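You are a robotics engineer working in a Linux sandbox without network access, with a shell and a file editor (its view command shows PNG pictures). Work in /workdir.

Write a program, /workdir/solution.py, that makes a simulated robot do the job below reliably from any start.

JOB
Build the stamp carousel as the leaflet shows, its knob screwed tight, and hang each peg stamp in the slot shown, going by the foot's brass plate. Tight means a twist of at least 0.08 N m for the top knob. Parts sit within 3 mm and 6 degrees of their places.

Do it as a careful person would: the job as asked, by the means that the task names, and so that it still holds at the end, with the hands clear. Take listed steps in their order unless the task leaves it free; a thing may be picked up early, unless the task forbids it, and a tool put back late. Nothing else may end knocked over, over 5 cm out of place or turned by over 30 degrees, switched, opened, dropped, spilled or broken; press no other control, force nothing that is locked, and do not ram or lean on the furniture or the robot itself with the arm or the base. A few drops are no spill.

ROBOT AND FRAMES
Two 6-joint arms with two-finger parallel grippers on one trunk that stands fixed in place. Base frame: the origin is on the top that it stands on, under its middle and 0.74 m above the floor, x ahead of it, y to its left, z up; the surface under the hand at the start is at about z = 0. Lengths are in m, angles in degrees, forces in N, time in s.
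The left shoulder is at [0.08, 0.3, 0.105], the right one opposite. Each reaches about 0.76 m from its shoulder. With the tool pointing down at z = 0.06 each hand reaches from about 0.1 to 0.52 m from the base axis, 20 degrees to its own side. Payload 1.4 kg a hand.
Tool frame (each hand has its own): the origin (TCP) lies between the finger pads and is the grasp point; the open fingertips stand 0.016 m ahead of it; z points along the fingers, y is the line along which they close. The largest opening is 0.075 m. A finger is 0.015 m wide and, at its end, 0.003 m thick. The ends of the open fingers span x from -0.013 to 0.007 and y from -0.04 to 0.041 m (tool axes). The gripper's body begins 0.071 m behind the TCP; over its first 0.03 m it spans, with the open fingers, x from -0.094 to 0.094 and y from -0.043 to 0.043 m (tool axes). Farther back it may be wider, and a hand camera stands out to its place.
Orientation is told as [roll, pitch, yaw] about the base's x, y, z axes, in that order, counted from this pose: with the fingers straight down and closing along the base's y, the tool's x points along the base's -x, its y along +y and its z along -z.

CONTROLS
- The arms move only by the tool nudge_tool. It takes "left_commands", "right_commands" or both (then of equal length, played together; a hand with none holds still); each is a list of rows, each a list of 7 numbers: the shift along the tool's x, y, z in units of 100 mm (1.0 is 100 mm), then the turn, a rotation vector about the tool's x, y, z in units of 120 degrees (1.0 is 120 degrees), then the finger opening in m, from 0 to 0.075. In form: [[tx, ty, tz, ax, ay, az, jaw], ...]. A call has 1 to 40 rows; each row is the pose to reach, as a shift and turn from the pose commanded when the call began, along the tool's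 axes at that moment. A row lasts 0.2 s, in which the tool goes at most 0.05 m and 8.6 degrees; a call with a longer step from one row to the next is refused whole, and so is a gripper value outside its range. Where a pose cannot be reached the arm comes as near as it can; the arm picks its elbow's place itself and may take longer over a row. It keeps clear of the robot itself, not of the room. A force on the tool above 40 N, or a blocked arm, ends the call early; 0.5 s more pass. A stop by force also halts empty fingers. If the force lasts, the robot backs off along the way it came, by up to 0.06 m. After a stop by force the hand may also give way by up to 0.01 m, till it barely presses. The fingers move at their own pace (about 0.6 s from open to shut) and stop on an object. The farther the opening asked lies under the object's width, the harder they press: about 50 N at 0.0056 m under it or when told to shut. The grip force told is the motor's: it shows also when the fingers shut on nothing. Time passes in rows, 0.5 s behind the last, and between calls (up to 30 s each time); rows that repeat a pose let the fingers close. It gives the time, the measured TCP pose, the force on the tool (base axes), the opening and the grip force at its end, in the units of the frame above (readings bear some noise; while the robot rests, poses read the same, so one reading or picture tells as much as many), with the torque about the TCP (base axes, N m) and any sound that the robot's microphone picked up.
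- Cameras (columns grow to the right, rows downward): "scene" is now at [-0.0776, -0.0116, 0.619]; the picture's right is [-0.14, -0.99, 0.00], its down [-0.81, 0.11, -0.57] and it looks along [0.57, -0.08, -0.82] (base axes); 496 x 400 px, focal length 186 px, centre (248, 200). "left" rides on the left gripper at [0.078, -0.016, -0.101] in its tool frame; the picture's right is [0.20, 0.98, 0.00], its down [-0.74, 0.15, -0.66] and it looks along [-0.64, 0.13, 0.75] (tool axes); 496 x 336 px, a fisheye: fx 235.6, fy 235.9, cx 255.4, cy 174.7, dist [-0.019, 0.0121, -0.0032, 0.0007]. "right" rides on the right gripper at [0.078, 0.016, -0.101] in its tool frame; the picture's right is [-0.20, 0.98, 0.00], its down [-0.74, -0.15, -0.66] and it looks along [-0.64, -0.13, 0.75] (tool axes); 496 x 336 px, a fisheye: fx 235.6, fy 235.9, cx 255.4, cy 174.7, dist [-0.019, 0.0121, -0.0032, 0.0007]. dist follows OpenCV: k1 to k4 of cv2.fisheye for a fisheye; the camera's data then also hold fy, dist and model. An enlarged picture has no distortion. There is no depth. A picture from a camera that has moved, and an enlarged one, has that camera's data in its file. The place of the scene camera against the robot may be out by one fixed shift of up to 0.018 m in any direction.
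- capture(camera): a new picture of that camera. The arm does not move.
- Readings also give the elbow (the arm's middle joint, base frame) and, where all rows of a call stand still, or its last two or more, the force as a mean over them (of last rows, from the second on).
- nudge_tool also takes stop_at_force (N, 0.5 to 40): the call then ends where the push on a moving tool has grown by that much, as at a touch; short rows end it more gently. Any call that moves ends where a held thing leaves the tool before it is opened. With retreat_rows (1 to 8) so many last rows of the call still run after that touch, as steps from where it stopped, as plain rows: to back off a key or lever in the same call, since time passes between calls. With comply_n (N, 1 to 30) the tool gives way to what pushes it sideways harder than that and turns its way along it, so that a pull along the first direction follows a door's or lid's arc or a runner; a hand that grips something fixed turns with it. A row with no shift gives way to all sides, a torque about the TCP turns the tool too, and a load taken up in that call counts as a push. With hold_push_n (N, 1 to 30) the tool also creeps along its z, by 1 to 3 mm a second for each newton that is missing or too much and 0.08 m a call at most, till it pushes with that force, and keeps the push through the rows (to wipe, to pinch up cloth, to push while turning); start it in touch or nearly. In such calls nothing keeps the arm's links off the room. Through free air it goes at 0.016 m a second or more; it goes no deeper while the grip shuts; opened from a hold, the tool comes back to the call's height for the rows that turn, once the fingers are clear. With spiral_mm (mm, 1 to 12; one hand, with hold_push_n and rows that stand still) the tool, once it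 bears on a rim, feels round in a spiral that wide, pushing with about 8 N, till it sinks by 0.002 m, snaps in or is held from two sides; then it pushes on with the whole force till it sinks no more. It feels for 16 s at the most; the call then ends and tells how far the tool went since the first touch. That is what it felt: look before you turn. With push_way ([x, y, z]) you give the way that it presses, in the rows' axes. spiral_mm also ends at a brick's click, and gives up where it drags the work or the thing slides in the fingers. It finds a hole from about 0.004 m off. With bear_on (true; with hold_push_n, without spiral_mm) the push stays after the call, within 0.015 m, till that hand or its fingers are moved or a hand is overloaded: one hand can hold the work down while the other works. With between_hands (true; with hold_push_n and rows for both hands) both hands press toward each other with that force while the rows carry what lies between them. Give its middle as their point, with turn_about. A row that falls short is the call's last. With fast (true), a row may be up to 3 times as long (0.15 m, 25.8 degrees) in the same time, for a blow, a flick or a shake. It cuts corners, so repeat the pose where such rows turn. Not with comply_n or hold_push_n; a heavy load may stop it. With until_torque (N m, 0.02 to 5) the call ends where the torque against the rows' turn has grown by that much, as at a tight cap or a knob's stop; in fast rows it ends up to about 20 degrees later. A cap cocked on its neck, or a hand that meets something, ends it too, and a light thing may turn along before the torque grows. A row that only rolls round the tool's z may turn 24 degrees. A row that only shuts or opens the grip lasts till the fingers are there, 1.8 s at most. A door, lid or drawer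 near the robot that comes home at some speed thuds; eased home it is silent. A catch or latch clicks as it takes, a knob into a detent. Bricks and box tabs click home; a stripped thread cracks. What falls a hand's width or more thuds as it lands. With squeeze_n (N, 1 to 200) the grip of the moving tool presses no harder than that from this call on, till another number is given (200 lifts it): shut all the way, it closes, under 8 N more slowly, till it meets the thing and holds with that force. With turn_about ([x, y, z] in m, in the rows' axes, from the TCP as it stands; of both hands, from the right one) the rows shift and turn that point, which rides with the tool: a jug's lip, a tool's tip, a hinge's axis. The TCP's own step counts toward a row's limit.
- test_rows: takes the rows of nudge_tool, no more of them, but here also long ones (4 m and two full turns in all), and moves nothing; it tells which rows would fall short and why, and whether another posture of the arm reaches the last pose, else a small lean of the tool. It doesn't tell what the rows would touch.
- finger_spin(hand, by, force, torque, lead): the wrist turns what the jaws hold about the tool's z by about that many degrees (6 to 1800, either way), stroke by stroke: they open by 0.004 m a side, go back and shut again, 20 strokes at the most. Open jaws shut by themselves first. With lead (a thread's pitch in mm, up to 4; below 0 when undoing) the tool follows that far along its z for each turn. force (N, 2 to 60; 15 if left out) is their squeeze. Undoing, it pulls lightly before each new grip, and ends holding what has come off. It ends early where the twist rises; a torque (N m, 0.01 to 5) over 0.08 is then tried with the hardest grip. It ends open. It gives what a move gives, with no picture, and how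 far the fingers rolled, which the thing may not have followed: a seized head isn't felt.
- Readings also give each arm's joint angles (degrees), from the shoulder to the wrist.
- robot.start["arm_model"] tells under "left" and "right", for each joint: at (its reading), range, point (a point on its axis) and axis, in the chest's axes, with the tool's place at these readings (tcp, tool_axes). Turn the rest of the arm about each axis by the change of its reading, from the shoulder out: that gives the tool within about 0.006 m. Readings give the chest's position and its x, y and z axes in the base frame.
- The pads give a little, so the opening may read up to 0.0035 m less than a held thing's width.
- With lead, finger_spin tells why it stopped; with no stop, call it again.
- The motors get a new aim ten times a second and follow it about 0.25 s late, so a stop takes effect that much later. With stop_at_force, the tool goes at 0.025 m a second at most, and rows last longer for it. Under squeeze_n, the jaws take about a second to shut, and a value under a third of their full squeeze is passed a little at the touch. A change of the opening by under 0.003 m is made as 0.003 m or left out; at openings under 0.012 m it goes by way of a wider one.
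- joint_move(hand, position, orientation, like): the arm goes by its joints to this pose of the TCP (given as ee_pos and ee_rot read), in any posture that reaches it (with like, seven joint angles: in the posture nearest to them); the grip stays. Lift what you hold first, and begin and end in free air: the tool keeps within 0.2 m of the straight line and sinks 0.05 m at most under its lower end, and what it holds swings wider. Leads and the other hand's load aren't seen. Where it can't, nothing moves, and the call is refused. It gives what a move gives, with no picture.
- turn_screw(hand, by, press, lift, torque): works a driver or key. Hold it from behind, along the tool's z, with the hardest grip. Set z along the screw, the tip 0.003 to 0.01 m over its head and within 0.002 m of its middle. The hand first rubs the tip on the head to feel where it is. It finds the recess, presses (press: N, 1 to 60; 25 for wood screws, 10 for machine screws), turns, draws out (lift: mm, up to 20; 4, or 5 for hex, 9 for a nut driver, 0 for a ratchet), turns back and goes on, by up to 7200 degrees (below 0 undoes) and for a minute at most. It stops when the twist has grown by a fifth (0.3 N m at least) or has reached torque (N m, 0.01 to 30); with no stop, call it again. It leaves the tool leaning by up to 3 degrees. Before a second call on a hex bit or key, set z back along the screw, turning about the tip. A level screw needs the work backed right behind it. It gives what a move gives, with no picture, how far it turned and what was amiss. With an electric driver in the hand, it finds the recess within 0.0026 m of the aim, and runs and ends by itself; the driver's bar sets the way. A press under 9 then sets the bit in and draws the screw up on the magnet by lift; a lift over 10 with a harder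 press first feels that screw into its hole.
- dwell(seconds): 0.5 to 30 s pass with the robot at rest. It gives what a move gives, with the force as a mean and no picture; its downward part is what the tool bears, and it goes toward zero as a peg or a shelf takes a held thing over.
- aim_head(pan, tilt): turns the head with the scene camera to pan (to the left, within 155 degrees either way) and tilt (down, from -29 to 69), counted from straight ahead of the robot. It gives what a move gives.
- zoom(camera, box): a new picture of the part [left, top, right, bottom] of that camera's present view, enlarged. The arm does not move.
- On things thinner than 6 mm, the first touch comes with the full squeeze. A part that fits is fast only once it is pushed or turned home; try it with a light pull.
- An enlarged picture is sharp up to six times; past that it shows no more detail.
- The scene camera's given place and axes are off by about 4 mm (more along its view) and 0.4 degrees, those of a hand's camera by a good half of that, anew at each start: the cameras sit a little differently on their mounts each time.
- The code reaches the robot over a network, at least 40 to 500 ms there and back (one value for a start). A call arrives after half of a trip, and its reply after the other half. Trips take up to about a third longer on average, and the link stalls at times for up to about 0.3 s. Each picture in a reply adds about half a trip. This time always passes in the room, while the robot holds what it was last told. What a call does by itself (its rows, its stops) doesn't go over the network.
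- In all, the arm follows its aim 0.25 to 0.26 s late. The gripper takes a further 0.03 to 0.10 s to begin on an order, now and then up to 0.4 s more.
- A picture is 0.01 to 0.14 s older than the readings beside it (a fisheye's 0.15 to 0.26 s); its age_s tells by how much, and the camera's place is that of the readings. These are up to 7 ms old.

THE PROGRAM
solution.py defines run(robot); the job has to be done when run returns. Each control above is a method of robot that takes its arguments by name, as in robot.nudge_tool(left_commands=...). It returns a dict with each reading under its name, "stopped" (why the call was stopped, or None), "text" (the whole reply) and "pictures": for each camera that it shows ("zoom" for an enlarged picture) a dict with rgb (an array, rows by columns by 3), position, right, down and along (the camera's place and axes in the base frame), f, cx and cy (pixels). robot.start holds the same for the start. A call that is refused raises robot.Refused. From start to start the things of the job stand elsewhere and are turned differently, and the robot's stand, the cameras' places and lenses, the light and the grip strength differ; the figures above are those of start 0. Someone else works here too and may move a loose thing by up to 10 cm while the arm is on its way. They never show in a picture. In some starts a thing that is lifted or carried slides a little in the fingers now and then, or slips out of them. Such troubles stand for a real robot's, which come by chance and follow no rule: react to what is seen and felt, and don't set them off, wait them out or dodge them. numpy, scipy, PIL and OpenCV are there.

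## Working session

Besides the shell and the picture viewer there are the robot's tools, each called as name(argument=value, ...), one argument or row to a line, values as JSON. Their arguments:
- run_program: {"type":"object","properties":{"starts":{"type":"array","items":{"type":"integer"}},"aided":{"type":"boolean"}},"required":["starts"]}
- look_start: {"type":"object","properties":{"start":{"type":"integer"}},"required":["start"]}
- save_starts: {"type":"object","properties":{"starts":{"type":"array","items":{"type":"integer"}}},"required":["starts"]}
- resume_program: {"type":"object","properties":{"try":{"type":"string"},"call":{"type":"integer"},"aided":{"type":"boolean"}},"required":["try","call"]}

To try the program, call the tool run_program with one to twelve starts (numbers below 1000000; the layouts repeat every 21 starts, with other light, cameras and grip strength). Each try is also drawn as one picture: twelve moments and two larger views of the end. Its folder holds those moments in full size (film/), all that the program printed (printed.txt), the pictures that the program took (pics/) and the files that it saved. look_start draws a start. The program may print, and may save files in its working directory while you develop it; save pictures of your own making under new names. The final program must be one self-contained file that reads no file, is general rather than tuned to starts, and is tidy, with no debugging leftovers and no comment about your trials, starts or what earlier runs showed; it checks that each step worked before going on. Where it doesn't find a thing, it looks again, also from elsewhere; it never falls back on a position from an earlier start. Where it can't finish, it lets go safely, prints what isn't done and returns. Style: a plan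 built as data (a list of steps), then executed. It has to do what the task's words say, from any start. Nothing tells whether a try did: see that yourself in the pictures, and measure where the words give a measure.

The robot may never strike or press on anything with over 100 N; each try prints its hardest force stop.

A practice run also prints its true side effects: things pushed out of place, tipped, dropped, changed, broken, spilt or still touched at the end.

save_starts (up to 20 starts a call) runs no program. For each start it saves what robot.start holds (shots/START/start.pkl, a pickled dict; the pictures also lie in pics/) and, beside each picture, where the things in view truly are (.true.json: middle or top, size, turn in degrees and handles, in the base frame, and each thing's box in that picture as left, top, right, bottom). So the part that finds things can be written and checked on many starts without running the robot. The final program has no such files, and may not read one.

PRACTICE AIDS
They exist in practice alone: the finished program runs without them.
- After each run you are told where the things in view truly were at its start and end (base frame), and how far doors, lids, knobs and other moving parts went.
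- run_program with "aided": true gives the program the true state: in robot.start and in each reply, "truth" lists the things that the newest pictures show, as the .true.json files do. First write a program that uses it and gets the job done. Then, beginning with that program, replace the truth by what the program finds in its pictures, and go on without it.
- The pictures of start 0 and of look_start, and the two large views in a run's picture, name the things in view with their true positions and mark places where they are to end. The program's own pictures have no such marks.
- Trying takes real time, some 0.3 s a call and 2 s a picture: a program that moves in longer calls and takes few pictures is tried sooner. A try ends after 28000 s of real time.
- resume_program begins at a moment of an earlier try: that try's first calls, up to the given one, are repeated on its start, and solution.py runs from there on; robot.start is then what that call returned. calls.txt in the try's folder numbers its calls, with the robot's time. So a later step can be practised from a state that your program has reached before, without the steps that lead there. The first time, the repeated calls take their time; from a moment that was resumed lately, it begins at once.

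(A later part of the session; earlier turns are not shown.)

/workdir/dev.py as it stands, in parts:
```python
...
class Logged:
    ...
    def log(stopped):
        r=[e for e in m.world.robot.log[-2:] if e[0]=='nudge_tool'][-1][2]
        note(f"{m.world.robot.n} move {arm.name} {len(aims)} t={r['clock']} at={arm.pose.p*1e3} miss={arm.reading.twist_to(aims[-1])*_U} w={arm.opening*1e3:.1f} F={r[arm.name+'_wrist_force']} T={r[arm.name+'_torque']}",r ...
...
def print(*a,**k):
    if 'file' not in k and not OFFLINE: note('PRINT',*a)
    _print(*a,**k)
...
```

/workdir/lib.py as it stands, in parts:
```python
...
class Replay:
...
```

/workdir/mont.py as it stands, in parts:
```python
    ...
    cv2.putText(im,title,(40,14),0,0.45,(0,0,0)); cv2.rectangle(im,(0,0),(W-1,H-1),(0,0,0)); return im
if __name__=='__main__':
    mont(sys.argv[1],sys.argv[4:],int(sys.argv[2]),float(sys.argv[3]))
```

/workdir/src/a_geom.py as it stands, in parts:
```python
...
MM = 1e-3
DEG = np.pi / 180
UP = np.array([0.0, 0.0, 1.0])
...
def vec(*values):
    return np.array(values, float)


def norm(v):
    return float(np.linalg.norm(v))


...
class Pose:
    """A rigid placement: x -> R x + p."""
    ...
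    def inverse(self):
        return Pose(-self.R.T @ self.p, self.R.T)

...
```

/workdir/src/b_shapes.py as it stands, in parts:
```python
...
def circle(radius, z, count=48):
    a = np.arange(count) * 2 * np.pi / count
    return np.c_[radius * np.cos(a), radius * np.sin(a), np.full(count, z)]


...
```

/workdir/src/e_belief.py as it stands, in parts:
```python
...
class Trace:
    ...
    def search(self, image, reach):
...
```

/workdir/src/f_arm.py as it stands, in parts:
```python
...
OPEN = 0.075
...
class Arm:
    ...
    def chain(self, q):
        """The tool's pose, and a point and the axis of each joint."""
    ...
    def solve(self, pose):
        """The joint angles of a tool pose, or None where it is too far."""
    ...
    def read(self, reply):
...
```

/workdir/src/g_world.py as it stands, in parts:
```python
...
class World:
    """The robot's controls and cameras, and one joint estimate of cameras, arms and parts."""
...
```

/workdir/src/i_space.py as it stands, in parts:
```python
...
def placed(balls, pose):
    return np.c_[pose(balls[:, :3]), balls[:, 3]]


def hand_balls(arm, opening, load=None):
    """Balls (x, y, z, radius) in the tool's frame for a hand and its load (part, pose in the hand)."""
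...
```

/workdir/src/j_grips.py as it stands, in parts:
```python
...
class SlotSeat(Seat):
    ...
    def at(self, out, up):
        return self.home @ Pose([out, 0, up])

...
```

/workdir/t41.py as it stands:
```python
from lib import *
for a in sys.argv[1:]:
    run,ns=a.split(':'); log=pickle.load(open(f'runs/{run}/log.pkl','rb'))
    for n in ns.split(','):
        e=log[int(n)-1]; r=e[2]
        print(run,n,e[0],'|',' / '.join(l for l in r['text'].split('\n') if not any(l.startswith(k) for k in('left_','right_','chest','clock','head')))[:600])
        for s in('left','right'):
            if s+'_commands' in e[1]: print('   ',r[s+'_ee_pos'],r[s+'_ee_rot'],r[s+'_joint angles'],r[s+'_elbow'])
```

```bash
cd /workdir && cat > t42.py <<'EOF'
from lib import *
import re,collections
def load():
    R=Replay('027_start0'); w=World(R); data=[]; c=collections.Counter()
    for d in sorted(glob.glob('runs/027_start*')):
        for name,poses,text,oq in pickle.load(open(d+'/tests.pkl','rb')):
            m=re.search(r'\(row (\d+): ([^;]*);',text); P=[Pose(*p) for p in poses]; arm=w.arms[name]
            why=m.group(2) if m else 'ok' if 'REFUSED' not in text else 'refused'; n=int(m.group(1))-1 if m else None
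            c[re.sub(r'\d(, \d)* at.*','# limit',why),n is not None and n>7]+=1
            data.append((name,P,why,n,oq,text))
    return w,data,c
if __name__=='__main__':
    w,data,c=load(); print(c); print([d[5] for d in data if d[2]=='ok'][:2],[d[5] for d in data if d[2]=='refused'][:2])
EOF
python3 t42.py
```

```text
Traceback (most recent call last):
  File "/workdir/t42.py", line 13, in <module>
    w,data,c=load(); print(c); print([d[5] for d in data if d[2]=='ok'][:2],[d[5] for d in data if d[2]=='refused'][:2])
             ~~~~^^
  File "/workdir/t42.py", line 4, in load
    R=Replay('027_start0'); w=World(R); data=[]; c=collections.Counter()
  File "/workdir/lib.py", line 19, in __init__
    s.dir=f'/workdir/runs/{run}'; s.log=pickle.load(open(s.dir+'/log.pkl','rb')); s.n=0
                                                    ~~~~^^^^^^^^^^^^^^^^^^^^^^^
FileNotFoundError: [Errno 2] No such file or directory: '/workdir/runs/027_start0/log.pkl'
```

```bash
cd /workdir && sed -i "s/Replay('027_start0')/Replay('026_start0')/" t42.py && python3 t42.py
```

```text
Counter({('ok', False): 5523, ("the arm would meet the robot's body", True): 1837, ("the arm would meet the robot's body", False): 126, ('joint # limit', False): 57, ('the arm would meet the other arm', True): 25, ('the arm would meet the other arm', False): 5})
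['every row is in reach', 'every row is in reach'] []
```

```bash
cd /workdir && cat > t43.py <<'EOF'
from t42 import *
w,data,c=load()
def seg(P,a,b):
    d=b-a; t=np.clip((P-a)@d/(d@d),0,1); return np.linalg.norm(P-a-t[:,None]*d,axis=1),t
rows=[]
for name,P,why,n,oq,text in data:
    if 'meet' in why and n>7:
        arm=w.arms[name]; T=Pose((P[n].p+P[n-1].p)/2,P[n].R); q=arm.solve(T); _,pts,_=arm.chain(q)
        B=placed(hand_balls(arm,0.03),T); hb=hand_balls(arm,0.03)
        o=w.arms['left' if name=='right' else 'right']
        segs={'col':(arm.shoulder*[1,1,0],arm.shoulder),'upper':(pts[1],pts[2]),'mast':(vec(0,0,0),vec(0,0,.7)),'ocol':(o.shoulder*[1,1,0],o.shoulder)}
        best=[]
        for k,(a,b) in segs.items():
            d,t=seg(B[:,:3],a,b); d-=B[:,3]; i=d.argmin(); best.append((d[i],k,hb[i],t[i]))
        d,k,ball,t=min(best,key=lambda b:b[0])
        part='camera' if ball[0]>0.08 else 'stalk' if ball[3]==0.008 else 'finger' if ball[3]==0 else 'motor' if ball[3]>0.018 else 'palm'
        rows.append((k,part,d*1e3,t,why[-4:],q/DEG,T.p*1e3,name))
import collections
g=collections.defaultdict(list)
for r in rows: g[r[0],r[1],r[4]].append(r[2])
for k,v in sorted(g.items()): print(k,len(v),np.percentile(v,[0,5,25,50,75,95,100]).round(0))
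pickle.dump(rows,open('rows.pkl','wb'))
EOF
python3 t43.py
```

```text
('col', 'camera', 'body') 8 [33. 33. 35. 44. 71. 75. 75.]
('mast', 'camera', ' arm') 2 [45. 46. 53. 60. 68. 74. 76.]
('mast', 'camera', 'body') 97 [-17.  -8.   7.  22.  44.  78.  97.]
('mast', 'finger', 'body') 25 [15. 17. 30. 44. 54. 78. 89.]
('mast', 'motor', 'body') 7 [-3.  2. 16. 18. 37. 72. 79.]
('mast', 'palm', 'body') 22 [ 4. 39. 42. 51. 57. 65. 70.]
('mast', 'stalk', 'body') 1 [19. 19. 19. 19. 19. 19. 19.]
('ocol', 'camera', ' arm') 1 [100. 100. 100. 100. 100. 100. 100.]
('ocol', 'camera', 'body') 3 [ 88.  89.  95. 102. 103. 104. 105.]
('ocol', 'finger', ' arm') 19 [56. 59. 66. 76. 81. 88. 88.]
('ocol', 'finger', 'body') 18 [ 66.  67.  72.  80.  89.  97. 100.]
('ocol', 'palm', ' arm') 3 [ 88.  88.  90.  92.  99. 104. 106.]
('ocol', 'palm', 'body') 1 [112. 112. 112. 112. 112. 112. 112.]
('upper', 'camera', 'body') 862 [23. 27. 35. 39. 42. 54. 94.]
('upper', 'finger', 'body') 579 [36. 48. 59. 64. 67. 71. 93.]
('upper', 'motor', 'body') 1 [76. 76. 76. 76. 76. 76. 76.]
('upper', 'palm', 'body') 203 [ 41.  46.  59.  66.  69.  89. 102.]
('upper', 'stalk', 'body') 10 [42. 43. 49. 51. 62. 75. 82.]
```

```bash
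cd /workdir && ls runs/027_start0 runs/027_start0/film | head -30 && python3 -c "
import cv2,glob
f=sorted(glob.glob('runs/025_start17/film/*'));print(f)
print([cv2.imread(x).shape for x in f][-3:])"
```

```text
runs/027_start0:
calls.txt
dev.txt
film
film.png
pics
printed.txt
solution.py
start.pkl
tests.pkl

runs/027_start0/film:
00_0s.png
01_22s.png
02_37s.png
03_57s.png
04_72s.png
05_93s.png
06_109s.png
07_134s.png
08_156s.png
09_192s.png
10_224s.png
11_264s.png
['runs/025_start17/film/00_0s.png', 'runs/025_start17/film/01_30s.png', 'runs/025_start17/film/02_73s.png', 'runs/025_start17/film/03_99s.png', 'runs/025_start17/film/04_139s.png', 'runs/025_start17/film/05_176s.png', 'runs/025_start17/film/06_248s.png', 'runs/025_start17/film/07_310s.png', 'runs/025_start17/film/08_433s.png', 'runs/025_start17/film/09_535s.png', 'runs/025_start17/film/10_707s.png', 'runs/025_start17/film/11_761s.png']
[(400, 640, 3), (400, 640, 3), (400, 640, 3)]
```

View /workdir/runs/025_start13/film.png

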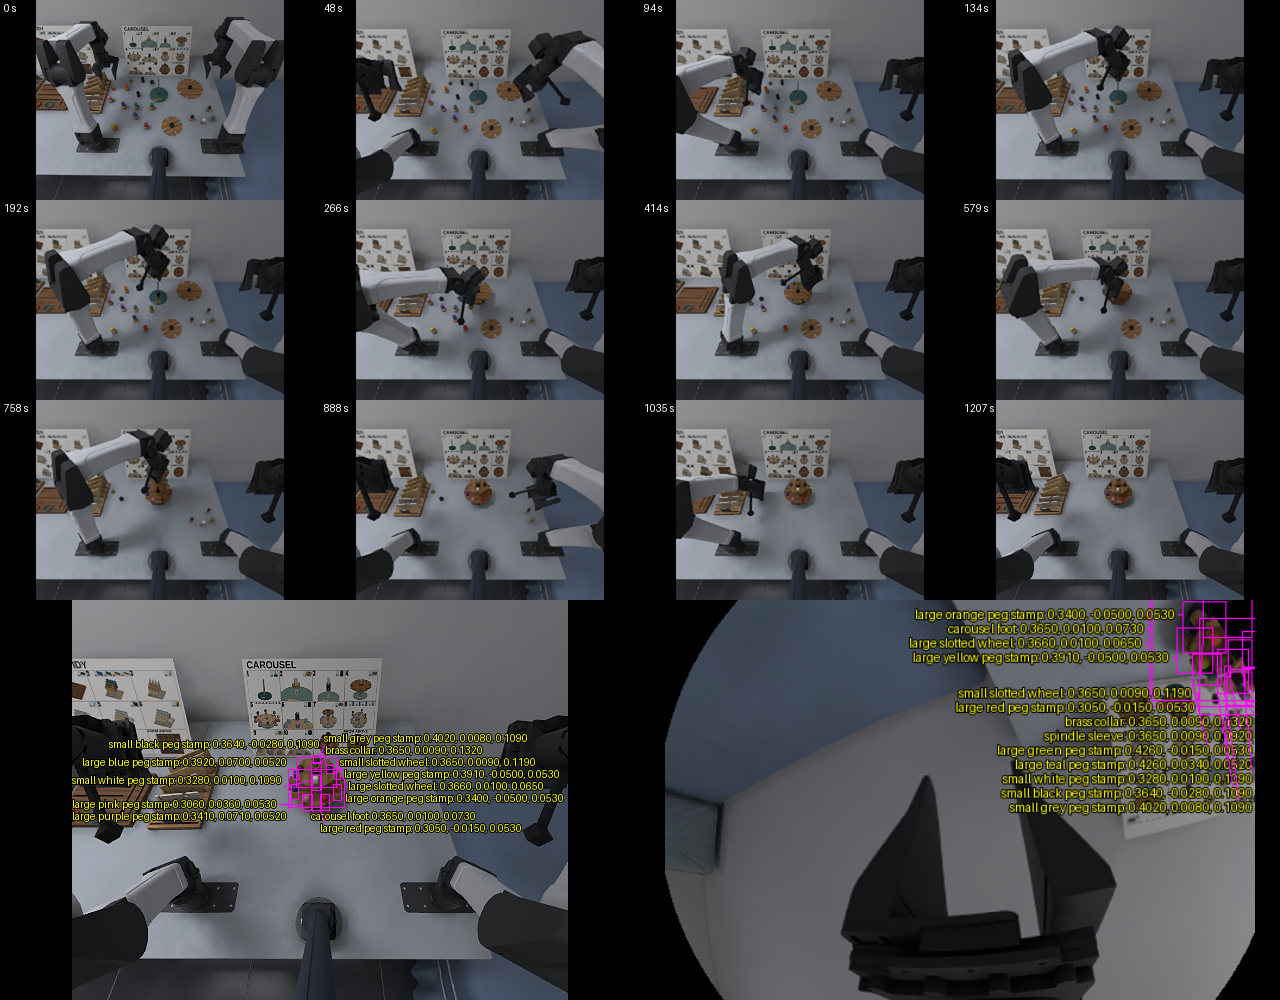

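```bash
cd /workdir && cat > t44.py <<'EOF'
from t42 import *
w,data,c=load()
# samples mirrored to the left arm: boundary (1) and free (0)
Ts=[];lab=[];Q=[]
M=np.diag([1,-1,1.])
L=w.arms['left']; rng=np.random.default_rng(0)
def add(name,T,l):
    if name=='right': T=Pose(M@T.p,M@T.R@M)
    q=L.solve(T)
    if q is not None: Ts.append(np.c_[T.R,T.p]); lab.append(l); Q.append(q)
for name,P,why,n,oq,text in data:
    if 'meet' in why and n>7:
        add(name,Pose((P[n].p+P[n-1].p)/2,P[n].R),1 if 'body' in why else 2)
        if n>12: add(name,P[rng.integers(7,n-3)],0)
    elif why=='ok': add(name,P[-1],0)
Ts,lab,Q=map(np.array,(Ts,lab,Q)); PT=np.array([L.chain(q)[1] for q in Q]); AX=np.array([L.chain(q)[2] for q in Q])
pickle.dump((Ts,lab,Q,PT,AX),open('sc.pkl','wb'))
def world(p): return Ts[:,:,:3]@(np.array(p)*MM)+Ts[:,:,3]
im=np.full((1000,1500,3),255,'u1')
for k,(name,p) in enumerate((('cam',(88,-18,-112)),('tip',(0,0,16)),('back',(-90,0,-70)))):
    X=world(p)-L.shoulder; e=AX[:,1]; f=np.cross(e,UP)
    r,s,z=(X*f).sum(1),(X*e).sum(1),X[:,2]
    for i in np.argsort(lab):
        col=[(200,200,200),(0,0,255),(255,0,0)][lab[i]]
        if abs(s[i])<0.025: cv2.circle(im,(int(k*500+200+r[i]*1500),int(250-z[i]*1500)),2,col,-1)
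        if abs(z[i])<0.025: cv2.circle(im,(int(k*500+200+r[i]*1500),int(750-s[i]*1500)),2,col,-1)
    for y in(250,750): cv2.drawMarker(im,(k*500+200,y),(0,128,0)); cv2.circle(im,(k*500+230,y),75,(0,128,0))
    cv2.putText(im,name,(k*500+10,20),0,.6,(0,0,0))
cv2.imwrite('o.png',im)
EOF
python3 t44.py
```

```text
(no output)
```

View /workdir/o.png

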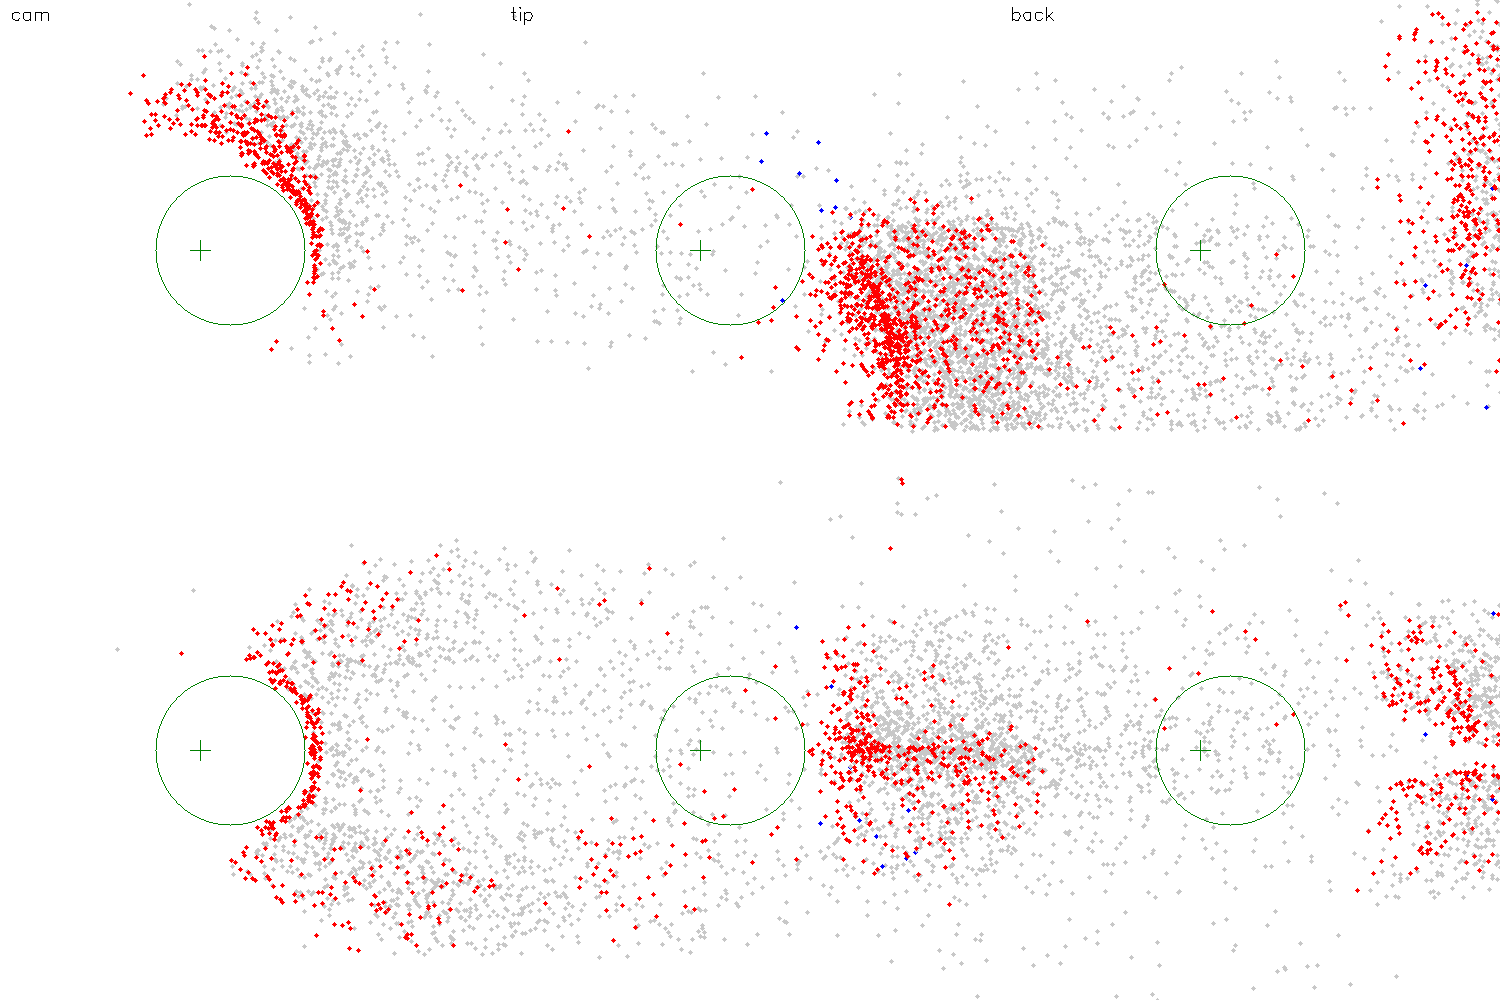

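```bash
cd /workdir && cat > t45.py <<'EOF'
from lib import *
from scipy.optimize import least_squares
Ts,lab,Q,PT,AX=pickle.load(open('sc.pkl','rb'))
R=Replay('026_start0'); w=World(R); L=w.arms['left']
hb=hand_balls(L,0.03)
grp=np.array(['camera' if b[0]>0.08 else 'stalk' if b[3]==0.008 else 'finger' if b[3]==0 else 'motor' if b[3]>0.018 else 'palm' for b in hb])
W=np.einsum('nij,kj->nki',Ts[:,:,:3],hb[:,:3])+Ts[:,None,:,3]
def seg(P,a,b):
    a=np.broadcast_to(a,(len(P),3))[:,None]; d=np.broadcast_to(b,(len(P),3))[:,None]-a
    t=np.clip(((P-a)*d).sum(-1)/(d*d).sum(-1),0,1); return np.linalg.norm(P-a-t[...,None]*d,axis=-1)
e=AX[:,1]; S=L.shoulder
segs={'sh':(PT[:,1]-0.02*e,PT[:,1]+0.02*e),'up':(PT[:,1],PT[:,2]),'col':(S*[1,1,0],S*[1,1,0.6]),'mast':(vec(0,0,0),vec(0,0,.7)),'ocol':(S*[1,-1,0],S*[1,-1,1]+[0.02,0,0])}
F={}
for k,(a,b) in segs.items():
    d=seg(W,a,b)-hb[:,3]
    for g in set(grp): F[k,g]=d[:,grp==g].min(1)*1e3
    F[k,'fore']=seg(PT[:,2,None]+(PT[:,3]-PT[:,2])[:,None]*np.linspace(0.6 if k=='up' else 0,1,12)[:,None],a,b).min(1)*1e3
    F[k,'wrist']=seg(PT[:,4,None],a,b).min(1)*1e3
if __name__=='__main__':
    left=lab>0
    for _ in range(14):
        best=None
        for k,v in F.items():
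            th=np.percentile(v[lab==0],0.05); n=(left&(v<th+5)).sum()
            if not best or n>best[0]: best=n,k,th
        n,k,th=best; left&=~(F[k]<th+5); print(k,'free min %.1f'%th,n,'left',left.sum(),'free lost',(F[k][lab==0]<th+5).sum())
        if n==0: break
    for i in np.where(left)[0][:400:10]: print(lab[i],Ts[i,:,3]*1e3,(Q[i]/DEG).round(0),min((round(v[i]-np.percentile(v[lab==0],0.05)),k) for k,v in F.items()))
EOF
python3 t45.py
```

```text
('up', np.str_('camera')) free min 32.3 327 left 1535 free lost 24
('sh', np.str_('camera')) free min 28.0 130 left 1405 free lost 25
('up', np.str_('finger')) free min 48.7 106 left 1299 free lost 20
('col', np.str_('palm')) free min 75.5 33 left 1266 free lost 6
('ocol', np.str_('finger')) free min 69.6 32 left 1234 free lost 11
('up', np.str_('stalk')) free min 52.3 20 left 1214 free lost 19
('mast', np.str_('stalk')) free min 17.9 20 left 1194 free lost 10
('ocol', 'fore') free min 215.0 6 left 1188 free lost 6
('mast', np.str_('motor')) free min 16.0 5 left 1183 free lost 6
('sh', np.str_('palm')) free min 43.0 4 left 1179 free lost 13
('col', np.str_('finger')) free min 72.3 4 left 1175 free lost 9
('col', np.str_('stalk')) free min 71.0 3 left 1172 free lost 13
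('mast', np.str_('palm')) free min 19.8 3 left 1169 free lost 11
('col', np.str_('motor')) free min 103.3 2 left 1167 free lost 9
2 [ 138.87 -175.66   56.68] [ 89.  45.  60.  69. 129.  81.] (9, ('ocol', np.str_('palm')))
1 [194.17 301.65  70.68] [ 23. -35. 142.  73. 123.  89.] (14, ('up', np.str_('finger')))
1 [ 98.4  149.46  49.96] [ 80. -25. 140.  65.  79. -89.] (44, ('up', np.str_('finger')))
1 [203.11 277.91 113.52] [  1. -62. 143.  64.  97.  64.] (18, ('up', np.str_('finger')))
1 [191.11 305.53  23.57] [ -34.  -23.  149.   67.   53. -111.] (10, ('col', np.str_('palm')))
1 [208.88 227.38  17.54] [ 49. -22. 149.  53.  97. -90.] (28, ('col', np.str_('motor')))
1 [179.3  215.43 141.95] [ 37. -55. 134.  63.  92.   2.] (5, ('up', np.str_('camera')))
1 [148.47 190.14  17.56] [ 68. -31. 151.  56. 119.  83.] (15, ('col', np.str_('palm')))
1 [216.39 178.48  25.32] [ 38. -19. 143.  40.  87.  -9.] (8, ('up', np.str_('camera')))
1 [228.98 242.34 124.77] [ 21. -49. 138.  53.  93.   4.] (7, ('up', np.str_('camera')))
1 [174.27 236.74  17.46] [  14.  -26.  149.   63.   64. -104.] (14, ('col', np.str_('motor')))
1 [122.33 165.99  67.35] [ 51. -32. 140.  72.  92. 110.] (17, ('up', np.str_('finger')))
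1 [198.99 321.98  31.05] [ -9.  -7. 135.  60.  90.   1.] (6, ('up', np.str_('camera')))
1 [159.9  242.61  83.1 ] [ 27. -38. 138.  72.  99.  51.] (10, ('up', np.str_('finger')))
1 [177.52 266.37  77.91] [ 16. -35. 138.  75.  75. -82.] (16, ('up', np.str_('finger')))
1 [258.88 320.76  95.84] [-21. -43. 144.  45.  64. -33.] (9, ('sh', np.str_('camera')))
1 [103.    21.11  48.76] [ 94. -10. 136.  31. 123.  51.] (20, ('mast', np.str_('palm')))
1 [235.98 362.35  96.1 ] [-27. -39. 139.  51.  75. -25.] (8, ('sh', np.str_('camera')))
1 [108.1  175.78  97.63] [ 55. -47. 140.  67.  69. -43.] (10, ('sh', np.str_('camera')))
1 [179.65 273.28  48.33] [ 17. -34. 145.  62.  83. -46.] (11, ('up', np.str_('finger')))
1 [153.53 218.72  73.4 ] [ 31. -33. 139.  72.  96.  67.] (16, ('up', np.str_('finger')))
1 [185.51 266.95  20.01] [ 11. -36. 152.  54.  74. -59.] (8, ('col', np.str_('palm')))
1 [215.1  204.74  13.45] [ 32. -11. 140.  45.  89.  -6.] (9, ('up', np.str_('camera')))
1 [212.78 379.22  32.99] [-45. -39. 154.  43.  61. -50.] (14, ('col', np.str_('stalk')))
1 [219.68 236.18 127.67] [ 16. -46. 135.  57.  80. -15.] (6, ('up', np.str_('camera')))
1 [155.7  348.79 112.09] [-23. -40. 132.  82. 106.  70.] (15, ('up', np.str_('finger')))
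1 [152.69 219.37  88.65] [ 23. -41. 139.  75.  63. -75.] (10, ('up', np.str_('finger')))
1 [182.38 331.57  13.25] [-11. -32. 152.  56.  78. -69.] (7, ('col', np.str_('palm')))
1 [163.66 384.84  53.12] [-25. -32. 143.  69.  86. -88.] (20, ('up', np.str_('finger')))
1 [153.91 250.88  45.22] [ 49. -15. 140.  67.  97. -28.] (8, ('up', np.str_('stalk')))
1 [ 96.03 129.09  33.28] [ 78. -16. 139.  50.  90.  -2.] (7, ('up', np.str_('camera')))
1 [128.13 239.3  115.71] [ 23. -56. 136.  79.  70. -42.] (7, ('up', np.str_('stalk')))
1 [186.81 295.83  15.54] [ -3. -30. 150.  61.  71. -95.] (10, ('col', np.str_('motor')))
1 [145.81 394.22  81.29] [-25. -36. 140.  76. 121.  88.] (11, ('up', np.str_('finger')))
1 [127.68 189.18  52.69] [ 69. -41. 147.  62. 111.  58.] (9, ('up', np.str_('finger')))
1 [186.42   2.53  34.26] [ 81.  14. 113.  53. 132.  91.] (43, ('mast', np.str_('stalk')))
1 [136.18 116.43  43.9 ] [ 80. -43. 155.  32. 112.  29.] (31, ('col', np.str_('stalk')))
1 [175.38 324.3   65.74] [ 21. -23. 140.  72. 101. -50.] (13, ('up', np.str_('finger')))
1 [178.11 337.69  17.27] [ -3. -13. 143.  56.  93. -28.] (5, ('sh', np.str_('camera')))
1 [243.99 265.46  51.19] [ 10. -23. 139.  48.  85. -16.] (8, ('up', np.str_('camera')))
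```

```bash
cd /workdir && cat > t46.py <<'EOF'
from t45 import *
X=np.einsum('nji,nj->ni',Ts[:,:,:3],PT[:,1]-Ts[:,:,3])*1e3
im=np.full((1000,1500,3),255,'u1')
for k,z in enumerate((20,-20,-55,-85,-115,-150)):
    ox,oy=(k%3)*500+200,(k//3)*500+250
    for i in np.argsort(lab):
        if abs(X[i,2]-z)<17 and abs(X[i,1])<200 and -160<X[i,0]<250: cv2.circle(im,(int(ox+X[i,0]*1.2),int(oy-X[i,1]*1.2)),2,[(200,200,200),(0,0,255),(255,0,0)][lab[i]],-1)
    for b in hb*1e3:
        if abs(b[2]-z)<20: cv2.circle(im,(int(ox+b[0]*1.2),int(oy-b[1]*1.2)),max(1,int(b[3]*1.2)),(0,160,0))
    cv2.putText(im,f'z={z}',(ox-190,oy-230),0,.6,(0,0,0))
cv2.imwrite('o.png',im)
EOF
python3 t46.py
```

```text
(no output)
```

View /workdir/o.png

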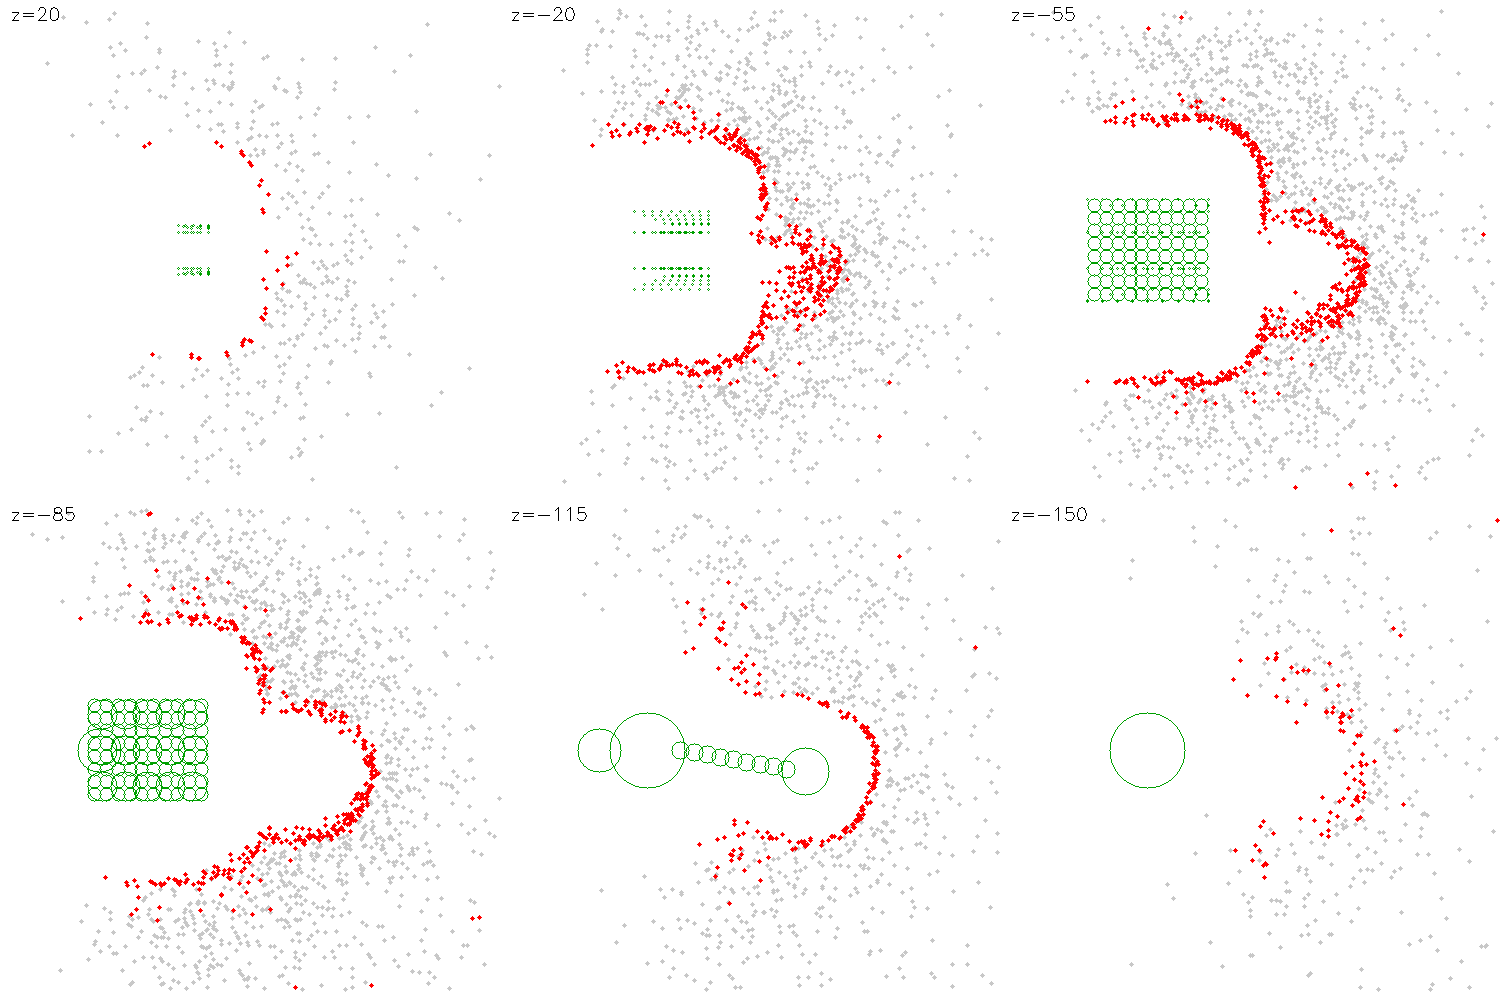

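```bash
cd /workdir && cat > t47.py <<'EOF'
from t45 import *
print('runtime events: shoulder in tool frame; gaps at real / full opening')
for d in sorted(glob.glob('runs/02[45]_start*')):
    for n,e in enumerate(pickle.load(open(d+'/log.pkl','rb'))):
        r=e[2]
        if e[0]=='nudge_tool' and 'would meet' in r['text']:
            s='left' if 'left_commands' in e[1] else 'right'; a=w.arms[s]; a.read(r); pts=a.chain(a.joints)[1]
            if 'other arm' in r['text']: o=w.arms['left']; o.read(r); pts=o.chain(o.joints)[1]
            x=a.reading.inverse()(pts[1]); g=[]
            for op in (a.opening,OPEN):
                B=hand_balls(a,op); dd=np.linalg.norm(B[:,:3]-x,axis=1)-B[:,3]; g.append(dd.min()*1e3)
            B=placed(B,a.reading); g.append((seg(B[None,:,:3],pts[1],pts[2])[0]-B[:,3]).min()*1e3)
            print(d[5:],n+1,(x*1e3).round(0),round(a.opening*1e3),np.round(g))
hb=hand_balls(L,OPEN); W=np.einsum('nij,kj->nki',Ts[:,:,:3],hb[:,:3])+Ts[:,None,:,3]
cam=hb[:,0]>0.02; rad=hb[:,3]-0.008*cam
G={'sh':np.linalg.norm(W-PT[:,1,None],axis=-1),'up':seg(W,PT[:,1],PT[:,2]),'col':seg(W,S*[1,1,0],S*[1,1,.7]),'mast':seg(W,vec(0,0,0),vec(0,0,.7)),'osh':seg(W,S*[1,-1,0]+[.02,0,0],S*[1,-1,1]+[0.02,0,0])}
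G={k:(v-rad).min(1)*1e3 for k,v in G.items()}
left=lab>0
for k,th in (('sh',52),('up',46),('col',50),('mast',60),('osh',55)):
    hit=G[k]<th; print(k,'free pct',np.percentile(G[k][lab==0],[0,0.1,0.5]).round(0),'boundary',np.percentile(G[k][left&hit],[5,50,95]).round(0) if (left&hit).any() else '',(left&hit).sum(),'free lost',(hit&(lab==0)).sum()); left&=~hit
print(left.sum())
for i in np.where(left)[0][:25]: print(lab[i],(Ts[i,:,3]*1e3).round(0),(Q[i]/DEG).round(0),{k:round(v[i]) for k,v in G.items()})
EOF
python3 t47.py
```

```text
runtime events: shoulder in tool frame; gaps at real / full opening
024_start7 351 [ 85. -42. -83.] 33 [47. 47. 47.]
025_start11 489 [ 32. -76. -41.] 32 [44. 30. 29.]
025_start11 491 [ 33. -76. -43.] 32 [44. 31. 30.]
025_start13 316 [-31.  76.   8.] 35 [54. 35. 34.]
025_start13 318 [-31.  75.   8.] 35 [54. 35. 34.]
025_start13 457 [ 128.  -29. -116.] 32 [42. 42. 42.]
025_start13 459 [ 128.  -29. -116.] 32 [42. 42. 42.]
025_start14 279 [ 54.  39. -76.] 35 [47. 47. 47.]
025_start15 390 [ 54. -42. -83.] 32 [49. 49. 49.]
025_start17 314 [ 74. -48. -17.] 35 [70. 67. 30.]
025_start17 368 [ 67. -44. -24.] 75 [60. 60. 46.]
025_start17 381 [ 73.   5. -26.] 51 [69. 70. 36.]
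025_start17 383 [ 73.   4. -26.] 35 [67. 70. 36.]
025_start17 385 [ 43.  60. -23.] 35 [45. 37. 37.]
025_start17 386 [ 43.  60. -23.] 35 [45. 37. 37.]
025_start17 410 [ 40.   3. -14.] 75 [48. 48. 38.]
025_start17 412 [ 40.   3. -14.] 75 [48. 48. 38.]
025_start17 419 [ 47.  -6. -11.] 75 [51. 51. 42.]
025_start17 421 [ 47.  -6. -11.] 75 [51. 51. 42.]
025_start17 423 [ 47.  -6. -11.] 75 [51. 51. 42.]
025_start17 425 [ 47.  -6. -11.] 75 [51. 51. 42.]
025_start17 427 [ 47.  -6. -11.] 75 [51. 51. 42.]
025_start18 421 [ 51. -48. -85.] 32 [47. 47. 47.]
025_start19 317 [72. 12. -7.] 35 [65. 70. 30.]
025_start19 319 [72. 12. -7.] 35 [66. 70. 30.]
025_start19 320 [72. 11. -5.] 35 [66. 70. 30.]
025_start19 355 [ 20. 113. -54.] 75 [51. 51. 51.]
025_start19 419 [107. 121.   4.] 51 [132. 125. 110.]
025_start19 423 [ 97. 125.  -3.] 35 [131. 119. 105.]
025_start19 425 [ 80. 131. -12.] 35 [121. 107.  98.]
025_start19 426 [ 99. 125.  -4.] 35 [132. 120. 107.]
025_start19 427 [ 99. 125.  -4.] 35 [132. 120. 107.]
025_start19 429 [ 15. 126. -48.] 35 [82. 62. 62.]
025_start19 433 [133. 108.   7.] 10 [158. 142. 129.]
025_start19 435 [131. 114.   1.] 10 [159. 142. 130.]
025_start9 283 [ 52.  43. -75.] 35 [46. 46. 46.]
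025_start9 423 [ 36. -77. -72.] 32 [45. 33. 33.]
sh free pct [43. 46. 49.] boundary [42. 47. 51.] 1031 free lost 109
up free pct [38. 41. 46.] boundary [34. 41. 45.] 296 free lost 45
col free pct [50. 57. 67.] boundary [41. 41. 49.] 3 free lost 1
mast free pct [-4.  6. 19.] boundary [ 3. 27. 53.] 134 free lost 455
osh free pct [50. 64. 78.] boundary [44. 48. 53.] 20 free lost 3
378
2 [ 139. -176.   57.] [ 89.  45.  60.  69. 129.  81.] {'sh': 388, 'up': 238, 'col': 409, 'mast': 147, 'osh': 65}
1 [141. 216. 104.] [ 40. -45. 136.  72.  77. -37.] {'sh': 70, 'up': 54, 'col': 98, 'mast': 165, 'osh': 445}
1 [169. 233.  36.] [ 43. -20. 142.  60.  91. -30.] {'sh': 60, 'up': 51, 'col': 90, 'mast': 182, 'osh': 426}
1 [160. 405.  35.] [-71. -24. 145.  60.  84.  72.] {'sh': 61, 'up': 61, 'col': 81, 'mast': 373, 'osh': 655}
1 [162. 207.  45.] [ 73. -23. 144.  64. 101. -65.] {'sh': 54, 'up': 54, 'col': 76, 'mast': 144, 'osh': 392}
1 [109. 162.  59.] [ 85. -21. 137.  65.  91. -53.] {'sh': 67, 'up': 67, 'col': 96, 'mast': 95, 'osh': 350}
1 [ 98. 149.  50.] [ 80. -25. 140.  65.  79. -89.] {'sh': 71, 'up': 71, 'col': 96, 'mast': 76, 'osh': 374}
1 [154. 142.  32.] [ 70. -41. 155.  36. 110.  30.] {'sh': 78, 'up': 78, 'col': 87, 'mast': 139, 'osh': 371}
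1 [ 94. 165.  72.] [ 59. -29. 138.  71.  91.  75.] {'sh': 59, 'up': 59, 'col': 90, 'mast': 112, 'osh': 402}
1 [119. 170.  67.] [ 79. -15. 132.  68.  93. -34.] {'sh': 85, 'up': 78, 'col': 109, 'mast': 98, 'osh': 357}
1 [217. 330.  53.] [ -1. -49. 152.  47. 106.  27.] {'sh': 53, 'up': 53, 'col': 68, 'mast': 256, 'osh': 533}
1 [174. 293.   7.] [ 19. -20. 149.  53.  92. -35.] {'sh': 55, 'up': 54, 'col': 72, 'mast': 250, 'osh': 486}
1 [143. 173.  79.] [ 35. -46. 146.  59.  59. -53.] {'sh': 52, 'up': 52, 'col': 75, 'mast': 155, 'osh': 440}
1 [141. 199.  63.] [ 78. -19. 137.  69.  99. -47.] {'sh': 54, 'up': 54, 'col': 83, 'mast': 121, 'osh': 379}
1 [209. 227.  18.] [ 49. -22. 149.  53.  97. -90.] {'sh': 75, 'up': 75, 'col': 88, 'mast': 195, 'osh': 423}
1 [241. 344.  21.] [-31. -32. 154.  37.  59. -53.] {'sh': 89, 'up': 89, 'col': 94, 'mast': 352, 'osh': 592}
1 [ 143. -205.   52.] [ 76.  32.  85.  27.  69. -27.] {'sh': 353, 'up': 277, 'col': 372, 'mast': 170, 'osh': 89}
1 [156. 176.  55.] [ 52. -29. 141.  55.  82. -31.] {'sh': 53, 'up': 51, 'col': 84, 'mast': 136, 'osh': 394}
1 [164. 202.  70.] [ 44. -33. 139.  61.  82. -31.] {'sh': 60, 'up': 51, 'col': 91, 'mast': 163, 'osh': 414}
1 [132. 393.  43.] [-60. -16. 139.  64.  88.  15.] {'sh': 74, 'up': 58, 'col': 99, 'mast': 331, 'osh': 610}
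1 [148. 190.  18.] [ 68. -31. 151.  56. 119.  83.] {'sh': 60, 'up': 60, 'col': 68, 'mast': 127, 'osh': 421}
1 [224. 336. 127.] [-12. -48. 136.  57.  91.   1.] {'sh': 57, 'up': 47, 'col': 91, 'mast': 291, 'osh': 580}
1 [261. 225. 115.] [ 17. -68. 158.  28.  80. -24.] {'sh': 55, 'up': 55, 'col': 73, 'mast': 250, 'osh': 479}
1 [197. 231.  37.] [ 33. -14. 137.  57.  90. -22.] {'sh': 58, 'up': 50, 'col': 92, 'mast': 229, 'osh': 433}
1 [131. 179.  60.] [ 66. -22. 137.  63.  89. -25.] {'sh': 66, 'up': 50, 'col': 100, 'mast': 110, 'osh': 388}
```

```bash
cd /workdir && python3 t41.py 025_start19:417,419,423,429,433 | cut -c1-260; cat > t48.py <<'EOF'
from t42 import *
w,data,c=load()
def seg(P,a,b):
    d=b-a; t=np.clip((P-a)@d/(d@d),0,1); return np.linalg.norm(P-a-t[:,None]*d,axis=1)
k=0
for name,P,why,n,oq,text in data:
    if 'body' in why and n>7:
        arm=w.arms[name]
        def gap(T):
            q=arm.solve(T); pts=arm.chain(q)[1]; B=placed(hand_balls(arm,OPEN),T); return (seg(B[:,:3],pts[1],pts[2])-B[:,3]).min()*1e3,(seg(B[:,:3],vec(0,0,0),UP)-B[:,3]).min()*1e3
        g=gap(P[n])
        if g[0]>58 and g[1]>60:
            k+=1
            if k<25: print(name,n+1,np.round(g),np.round(gap(P[7])),(arm.solve(P[n])/DEG).round(),re.sub(r'(\d+, \d+, \d+), .*?(\d+) \(',r'\1..\2 (',text)[28:].replace("the arm would meet the robot's body",'')[:70])
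print(k)
EOF
python3 t48.py
```

```text
025_start19 417 zoom | 4.13 times; it has an f, cx and cy of its own
025_start19 419 nudge_tool | left hand out of reach, approached as far as the arm can: row 1 (row 1: the arm would meet the robot's body; short by 0.001 m and 5.0 degrees) / left joints allow a turn about the tool's z of: [0.0, 0.0]
    [0.0672, 0.1226, 0.1288] [23.1, -34.2, -40.0] [110.5, -9.7, 0.0, 116.6, 87.7, 128.2, 82.7] [0.0691, 0.323, 0.3649]
025_start19 423 nudge_tool | left hand out of reach, approached as far as the arm can: row 2 (row 2: the arm would meet the robot's body; short by 0.008 m and 4.0 degrees) / left joints allow a turn about the tool's z of: [0.0, 0.0]
    [0.0693, 0.1249, 0.1217] [22.9, -36.7, -37.3] [111.3, -9.5, 0.0, 118.7, 87.5, 129.6, 87.7] [0.069, 0.3219, 0.365]
025_start19 429 nudge_tool | left hand out of reach, approached as far as the arm can: row 24 (row 24: the arm would meet the robot's body; short by 0.006 m and 1.0 degrees) / left joints allow a turn about the tool's z of: [90.0, 0.0]
    [0.0622, 0.1604, 0.0481] [22.1, -42.7, -30.8] [120.4, -6.4, 0.0, 136.3, 78.8, 129.1, 108.8] [0.0649, 0.308, 0.3669]
025_start19 433 nudge_tool | left hand out of reach, approached as far as the arm can: row 7 (row 7: the arm would meet the robot's body; short by 0.005 m and 1.0 degrees) / left joints allow a turn about the tool's z of: [0.0, -50.0]
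    [0.0689, 0.1112, 0.1296] [21.9, -24.8, -48.0] [104.2, -9.9, 0.0, 114.5, 81.8, 122.0, 62.9] [0.0659, 0.3249, 0.365]
right 16 [ 59. 372.] [ 85. 394.] [-72. -24. 146.  61.  84.  71.]  row 16, 17, 18..38 (row 16: ; short by 0.006 m and 0.0 degrees; no cl
left 37 [66. 94.] [163. 117.] [ 86. -21. 137.  65.  91. -52.] row 37, 38 (row 37: ; short by 0.007 m and 0.0 degrees; no clear postu
right 35 [70. 76.] [117. 114.] [ 81. -25. 140.  65.  79. -88.]  row 35, 36, 37..38 (row 35: ; short by 0.006 m and 0.0 degrees; no cl
left 38 [ 70. 139.] [123. 173.] [ 71. -41. 156.  36. 110.  31.] row 38 (row 38: ; short by 0.004 m and 0.0 degrees; no clear posture r
left 33 [69. 97.] [144. 135.] [ 80. -15. 132.  68.  93. -33.] row 33, 34, 35..38 (row 33: ; short by 0.004 m and 0.0 degrees; no cle
right 20 [ 75. 193.] [ 89. 236.] [ 49. -22. 149.  53.  97. -90.]  row 20, 21, 22..38 (row 20: ; short by 0.004 m and 0.0 degrees; no cl
left 15 [ 79. 350.] [100. 374.] [-31. -33. 154.  37.  59. -53.] row 15, 16, 17..38 (row 15: ; short by 0.004 m and 0.0 degrees; no cle
left 29 [277. 164.] [263. 214.] [ 76.  32.  86.  27.  69. -27.] row 29, 30, 31..38 (row 29: ; short by 0.005 m and 0.0 degrees; no cle
right 32 [ 60. 121.] [130.  55.] [ 68. -31. 152.  56. 119.  83.]  row 32, 33, 34..38 (row 32: ; short by 0.007 m and 0.0 degrees; no cl
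left 38 [81. 90.] [ 96. 174.] [ 83. -10. 138.  59.  97. -43.] row 38 (row 38: ; short by 0.006 m and 0.0 degrees; no clear posture r
right 38 [ 75. 216.] [ 92. 253.] [ 23. -44. 164.  34. 121.  47.]  row 38 (row 38: ; short by 0.005 m and 0.0 degrees; no clear posture 
right 35 [ 63. 111.] [135.  96.] [ 63. -34. 147.  57.  60. -71.]  row 35, 36, 37..38 (row 35: ; short by 0.003 m and 0.0 degrees; no cl
right 32 [ 61. 283.] [105. 337.] [-40. -35. 151.  55.  98.  37.]  row 32, 33, 34..38 (row 32: ; short by 0.007 m and 0.0 degrees; no cl
left 23 [263.  89.] [262.  99.] [ 84.  37.  76.  45. 108.  37.] row 23, 24, 25..38 (row 23: ; short by 0.004 m and 0.0 degrees; no cle
right 34 [ 85. 203.] [117. 278.] [ 32. -42. 157.  37. 117.  40.]  row 34, 35, 36..38 (row 34: ; short by 0.006 m and 0.0 degrees; no cl
left 32 [277. 174.] [242. 193.] [ 76.  35.  80.  27.  70. -24.] row 32, 33, 34..38 (row 32: ; short by 0.005 m and 0.0 degrees; no cle
left 25 [ 76. 147.] [105. 166.] [ 43. -38. 154.  48.  54. -65.] row 25, 26, 27..38 (row 25: ; short by 0.004 m and 0.0 degrees; no cle
right 37 [ 70. 321.] [112. 335.] [-16. -33. 156.  37.  66. -48.]  row 37, 38 (row 37: ; short by 0.005 m and 0.0 degrees; no clear post
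left 38 [283. 120.] [266. 175.] [ 83.  31.  98.  16.  68. -29.] row 38 (row 38: ; short by 0.005 m and 0.0 degrees; no clear posture r
right 31 [ 65. 296.] [ 59. 282.] [-29. -42. 154.  54.  50. -69.]  row 31, 32, 33..38 (row 31: ; short by 0.006 m and 0.0 degrees; no cl
right 29 [65. 74.] [ 69. 134.] [ 75. -26. 136.  76. 110. 104.]  row 29, 30, 31..38 (row 29: ; short by 0.003 m and 0.0 degrees; anoth
right 37 [ 67. 220.] [105. 255.] [  7. -42. 159.  44. 107.  40.]  row 37, 38 (row 37: ; short by 0.004 m and 0.0 degrees; no clear post
left 37 [ 65. 138.] [109. 103.] [ 47. -37. 154.  45.  64. -54.] row 37, 38 (row 37: ; short by 0.006 m and 0.0 degrees; no clear postu
right 30 [ 60. 359.] [111. 415.] [-45. -40. 154.  43.  61. -50.]  row 30, 31, 32..38 (row 30: ; short by 0.006 m and 0.0 degrees; no cl
125
```

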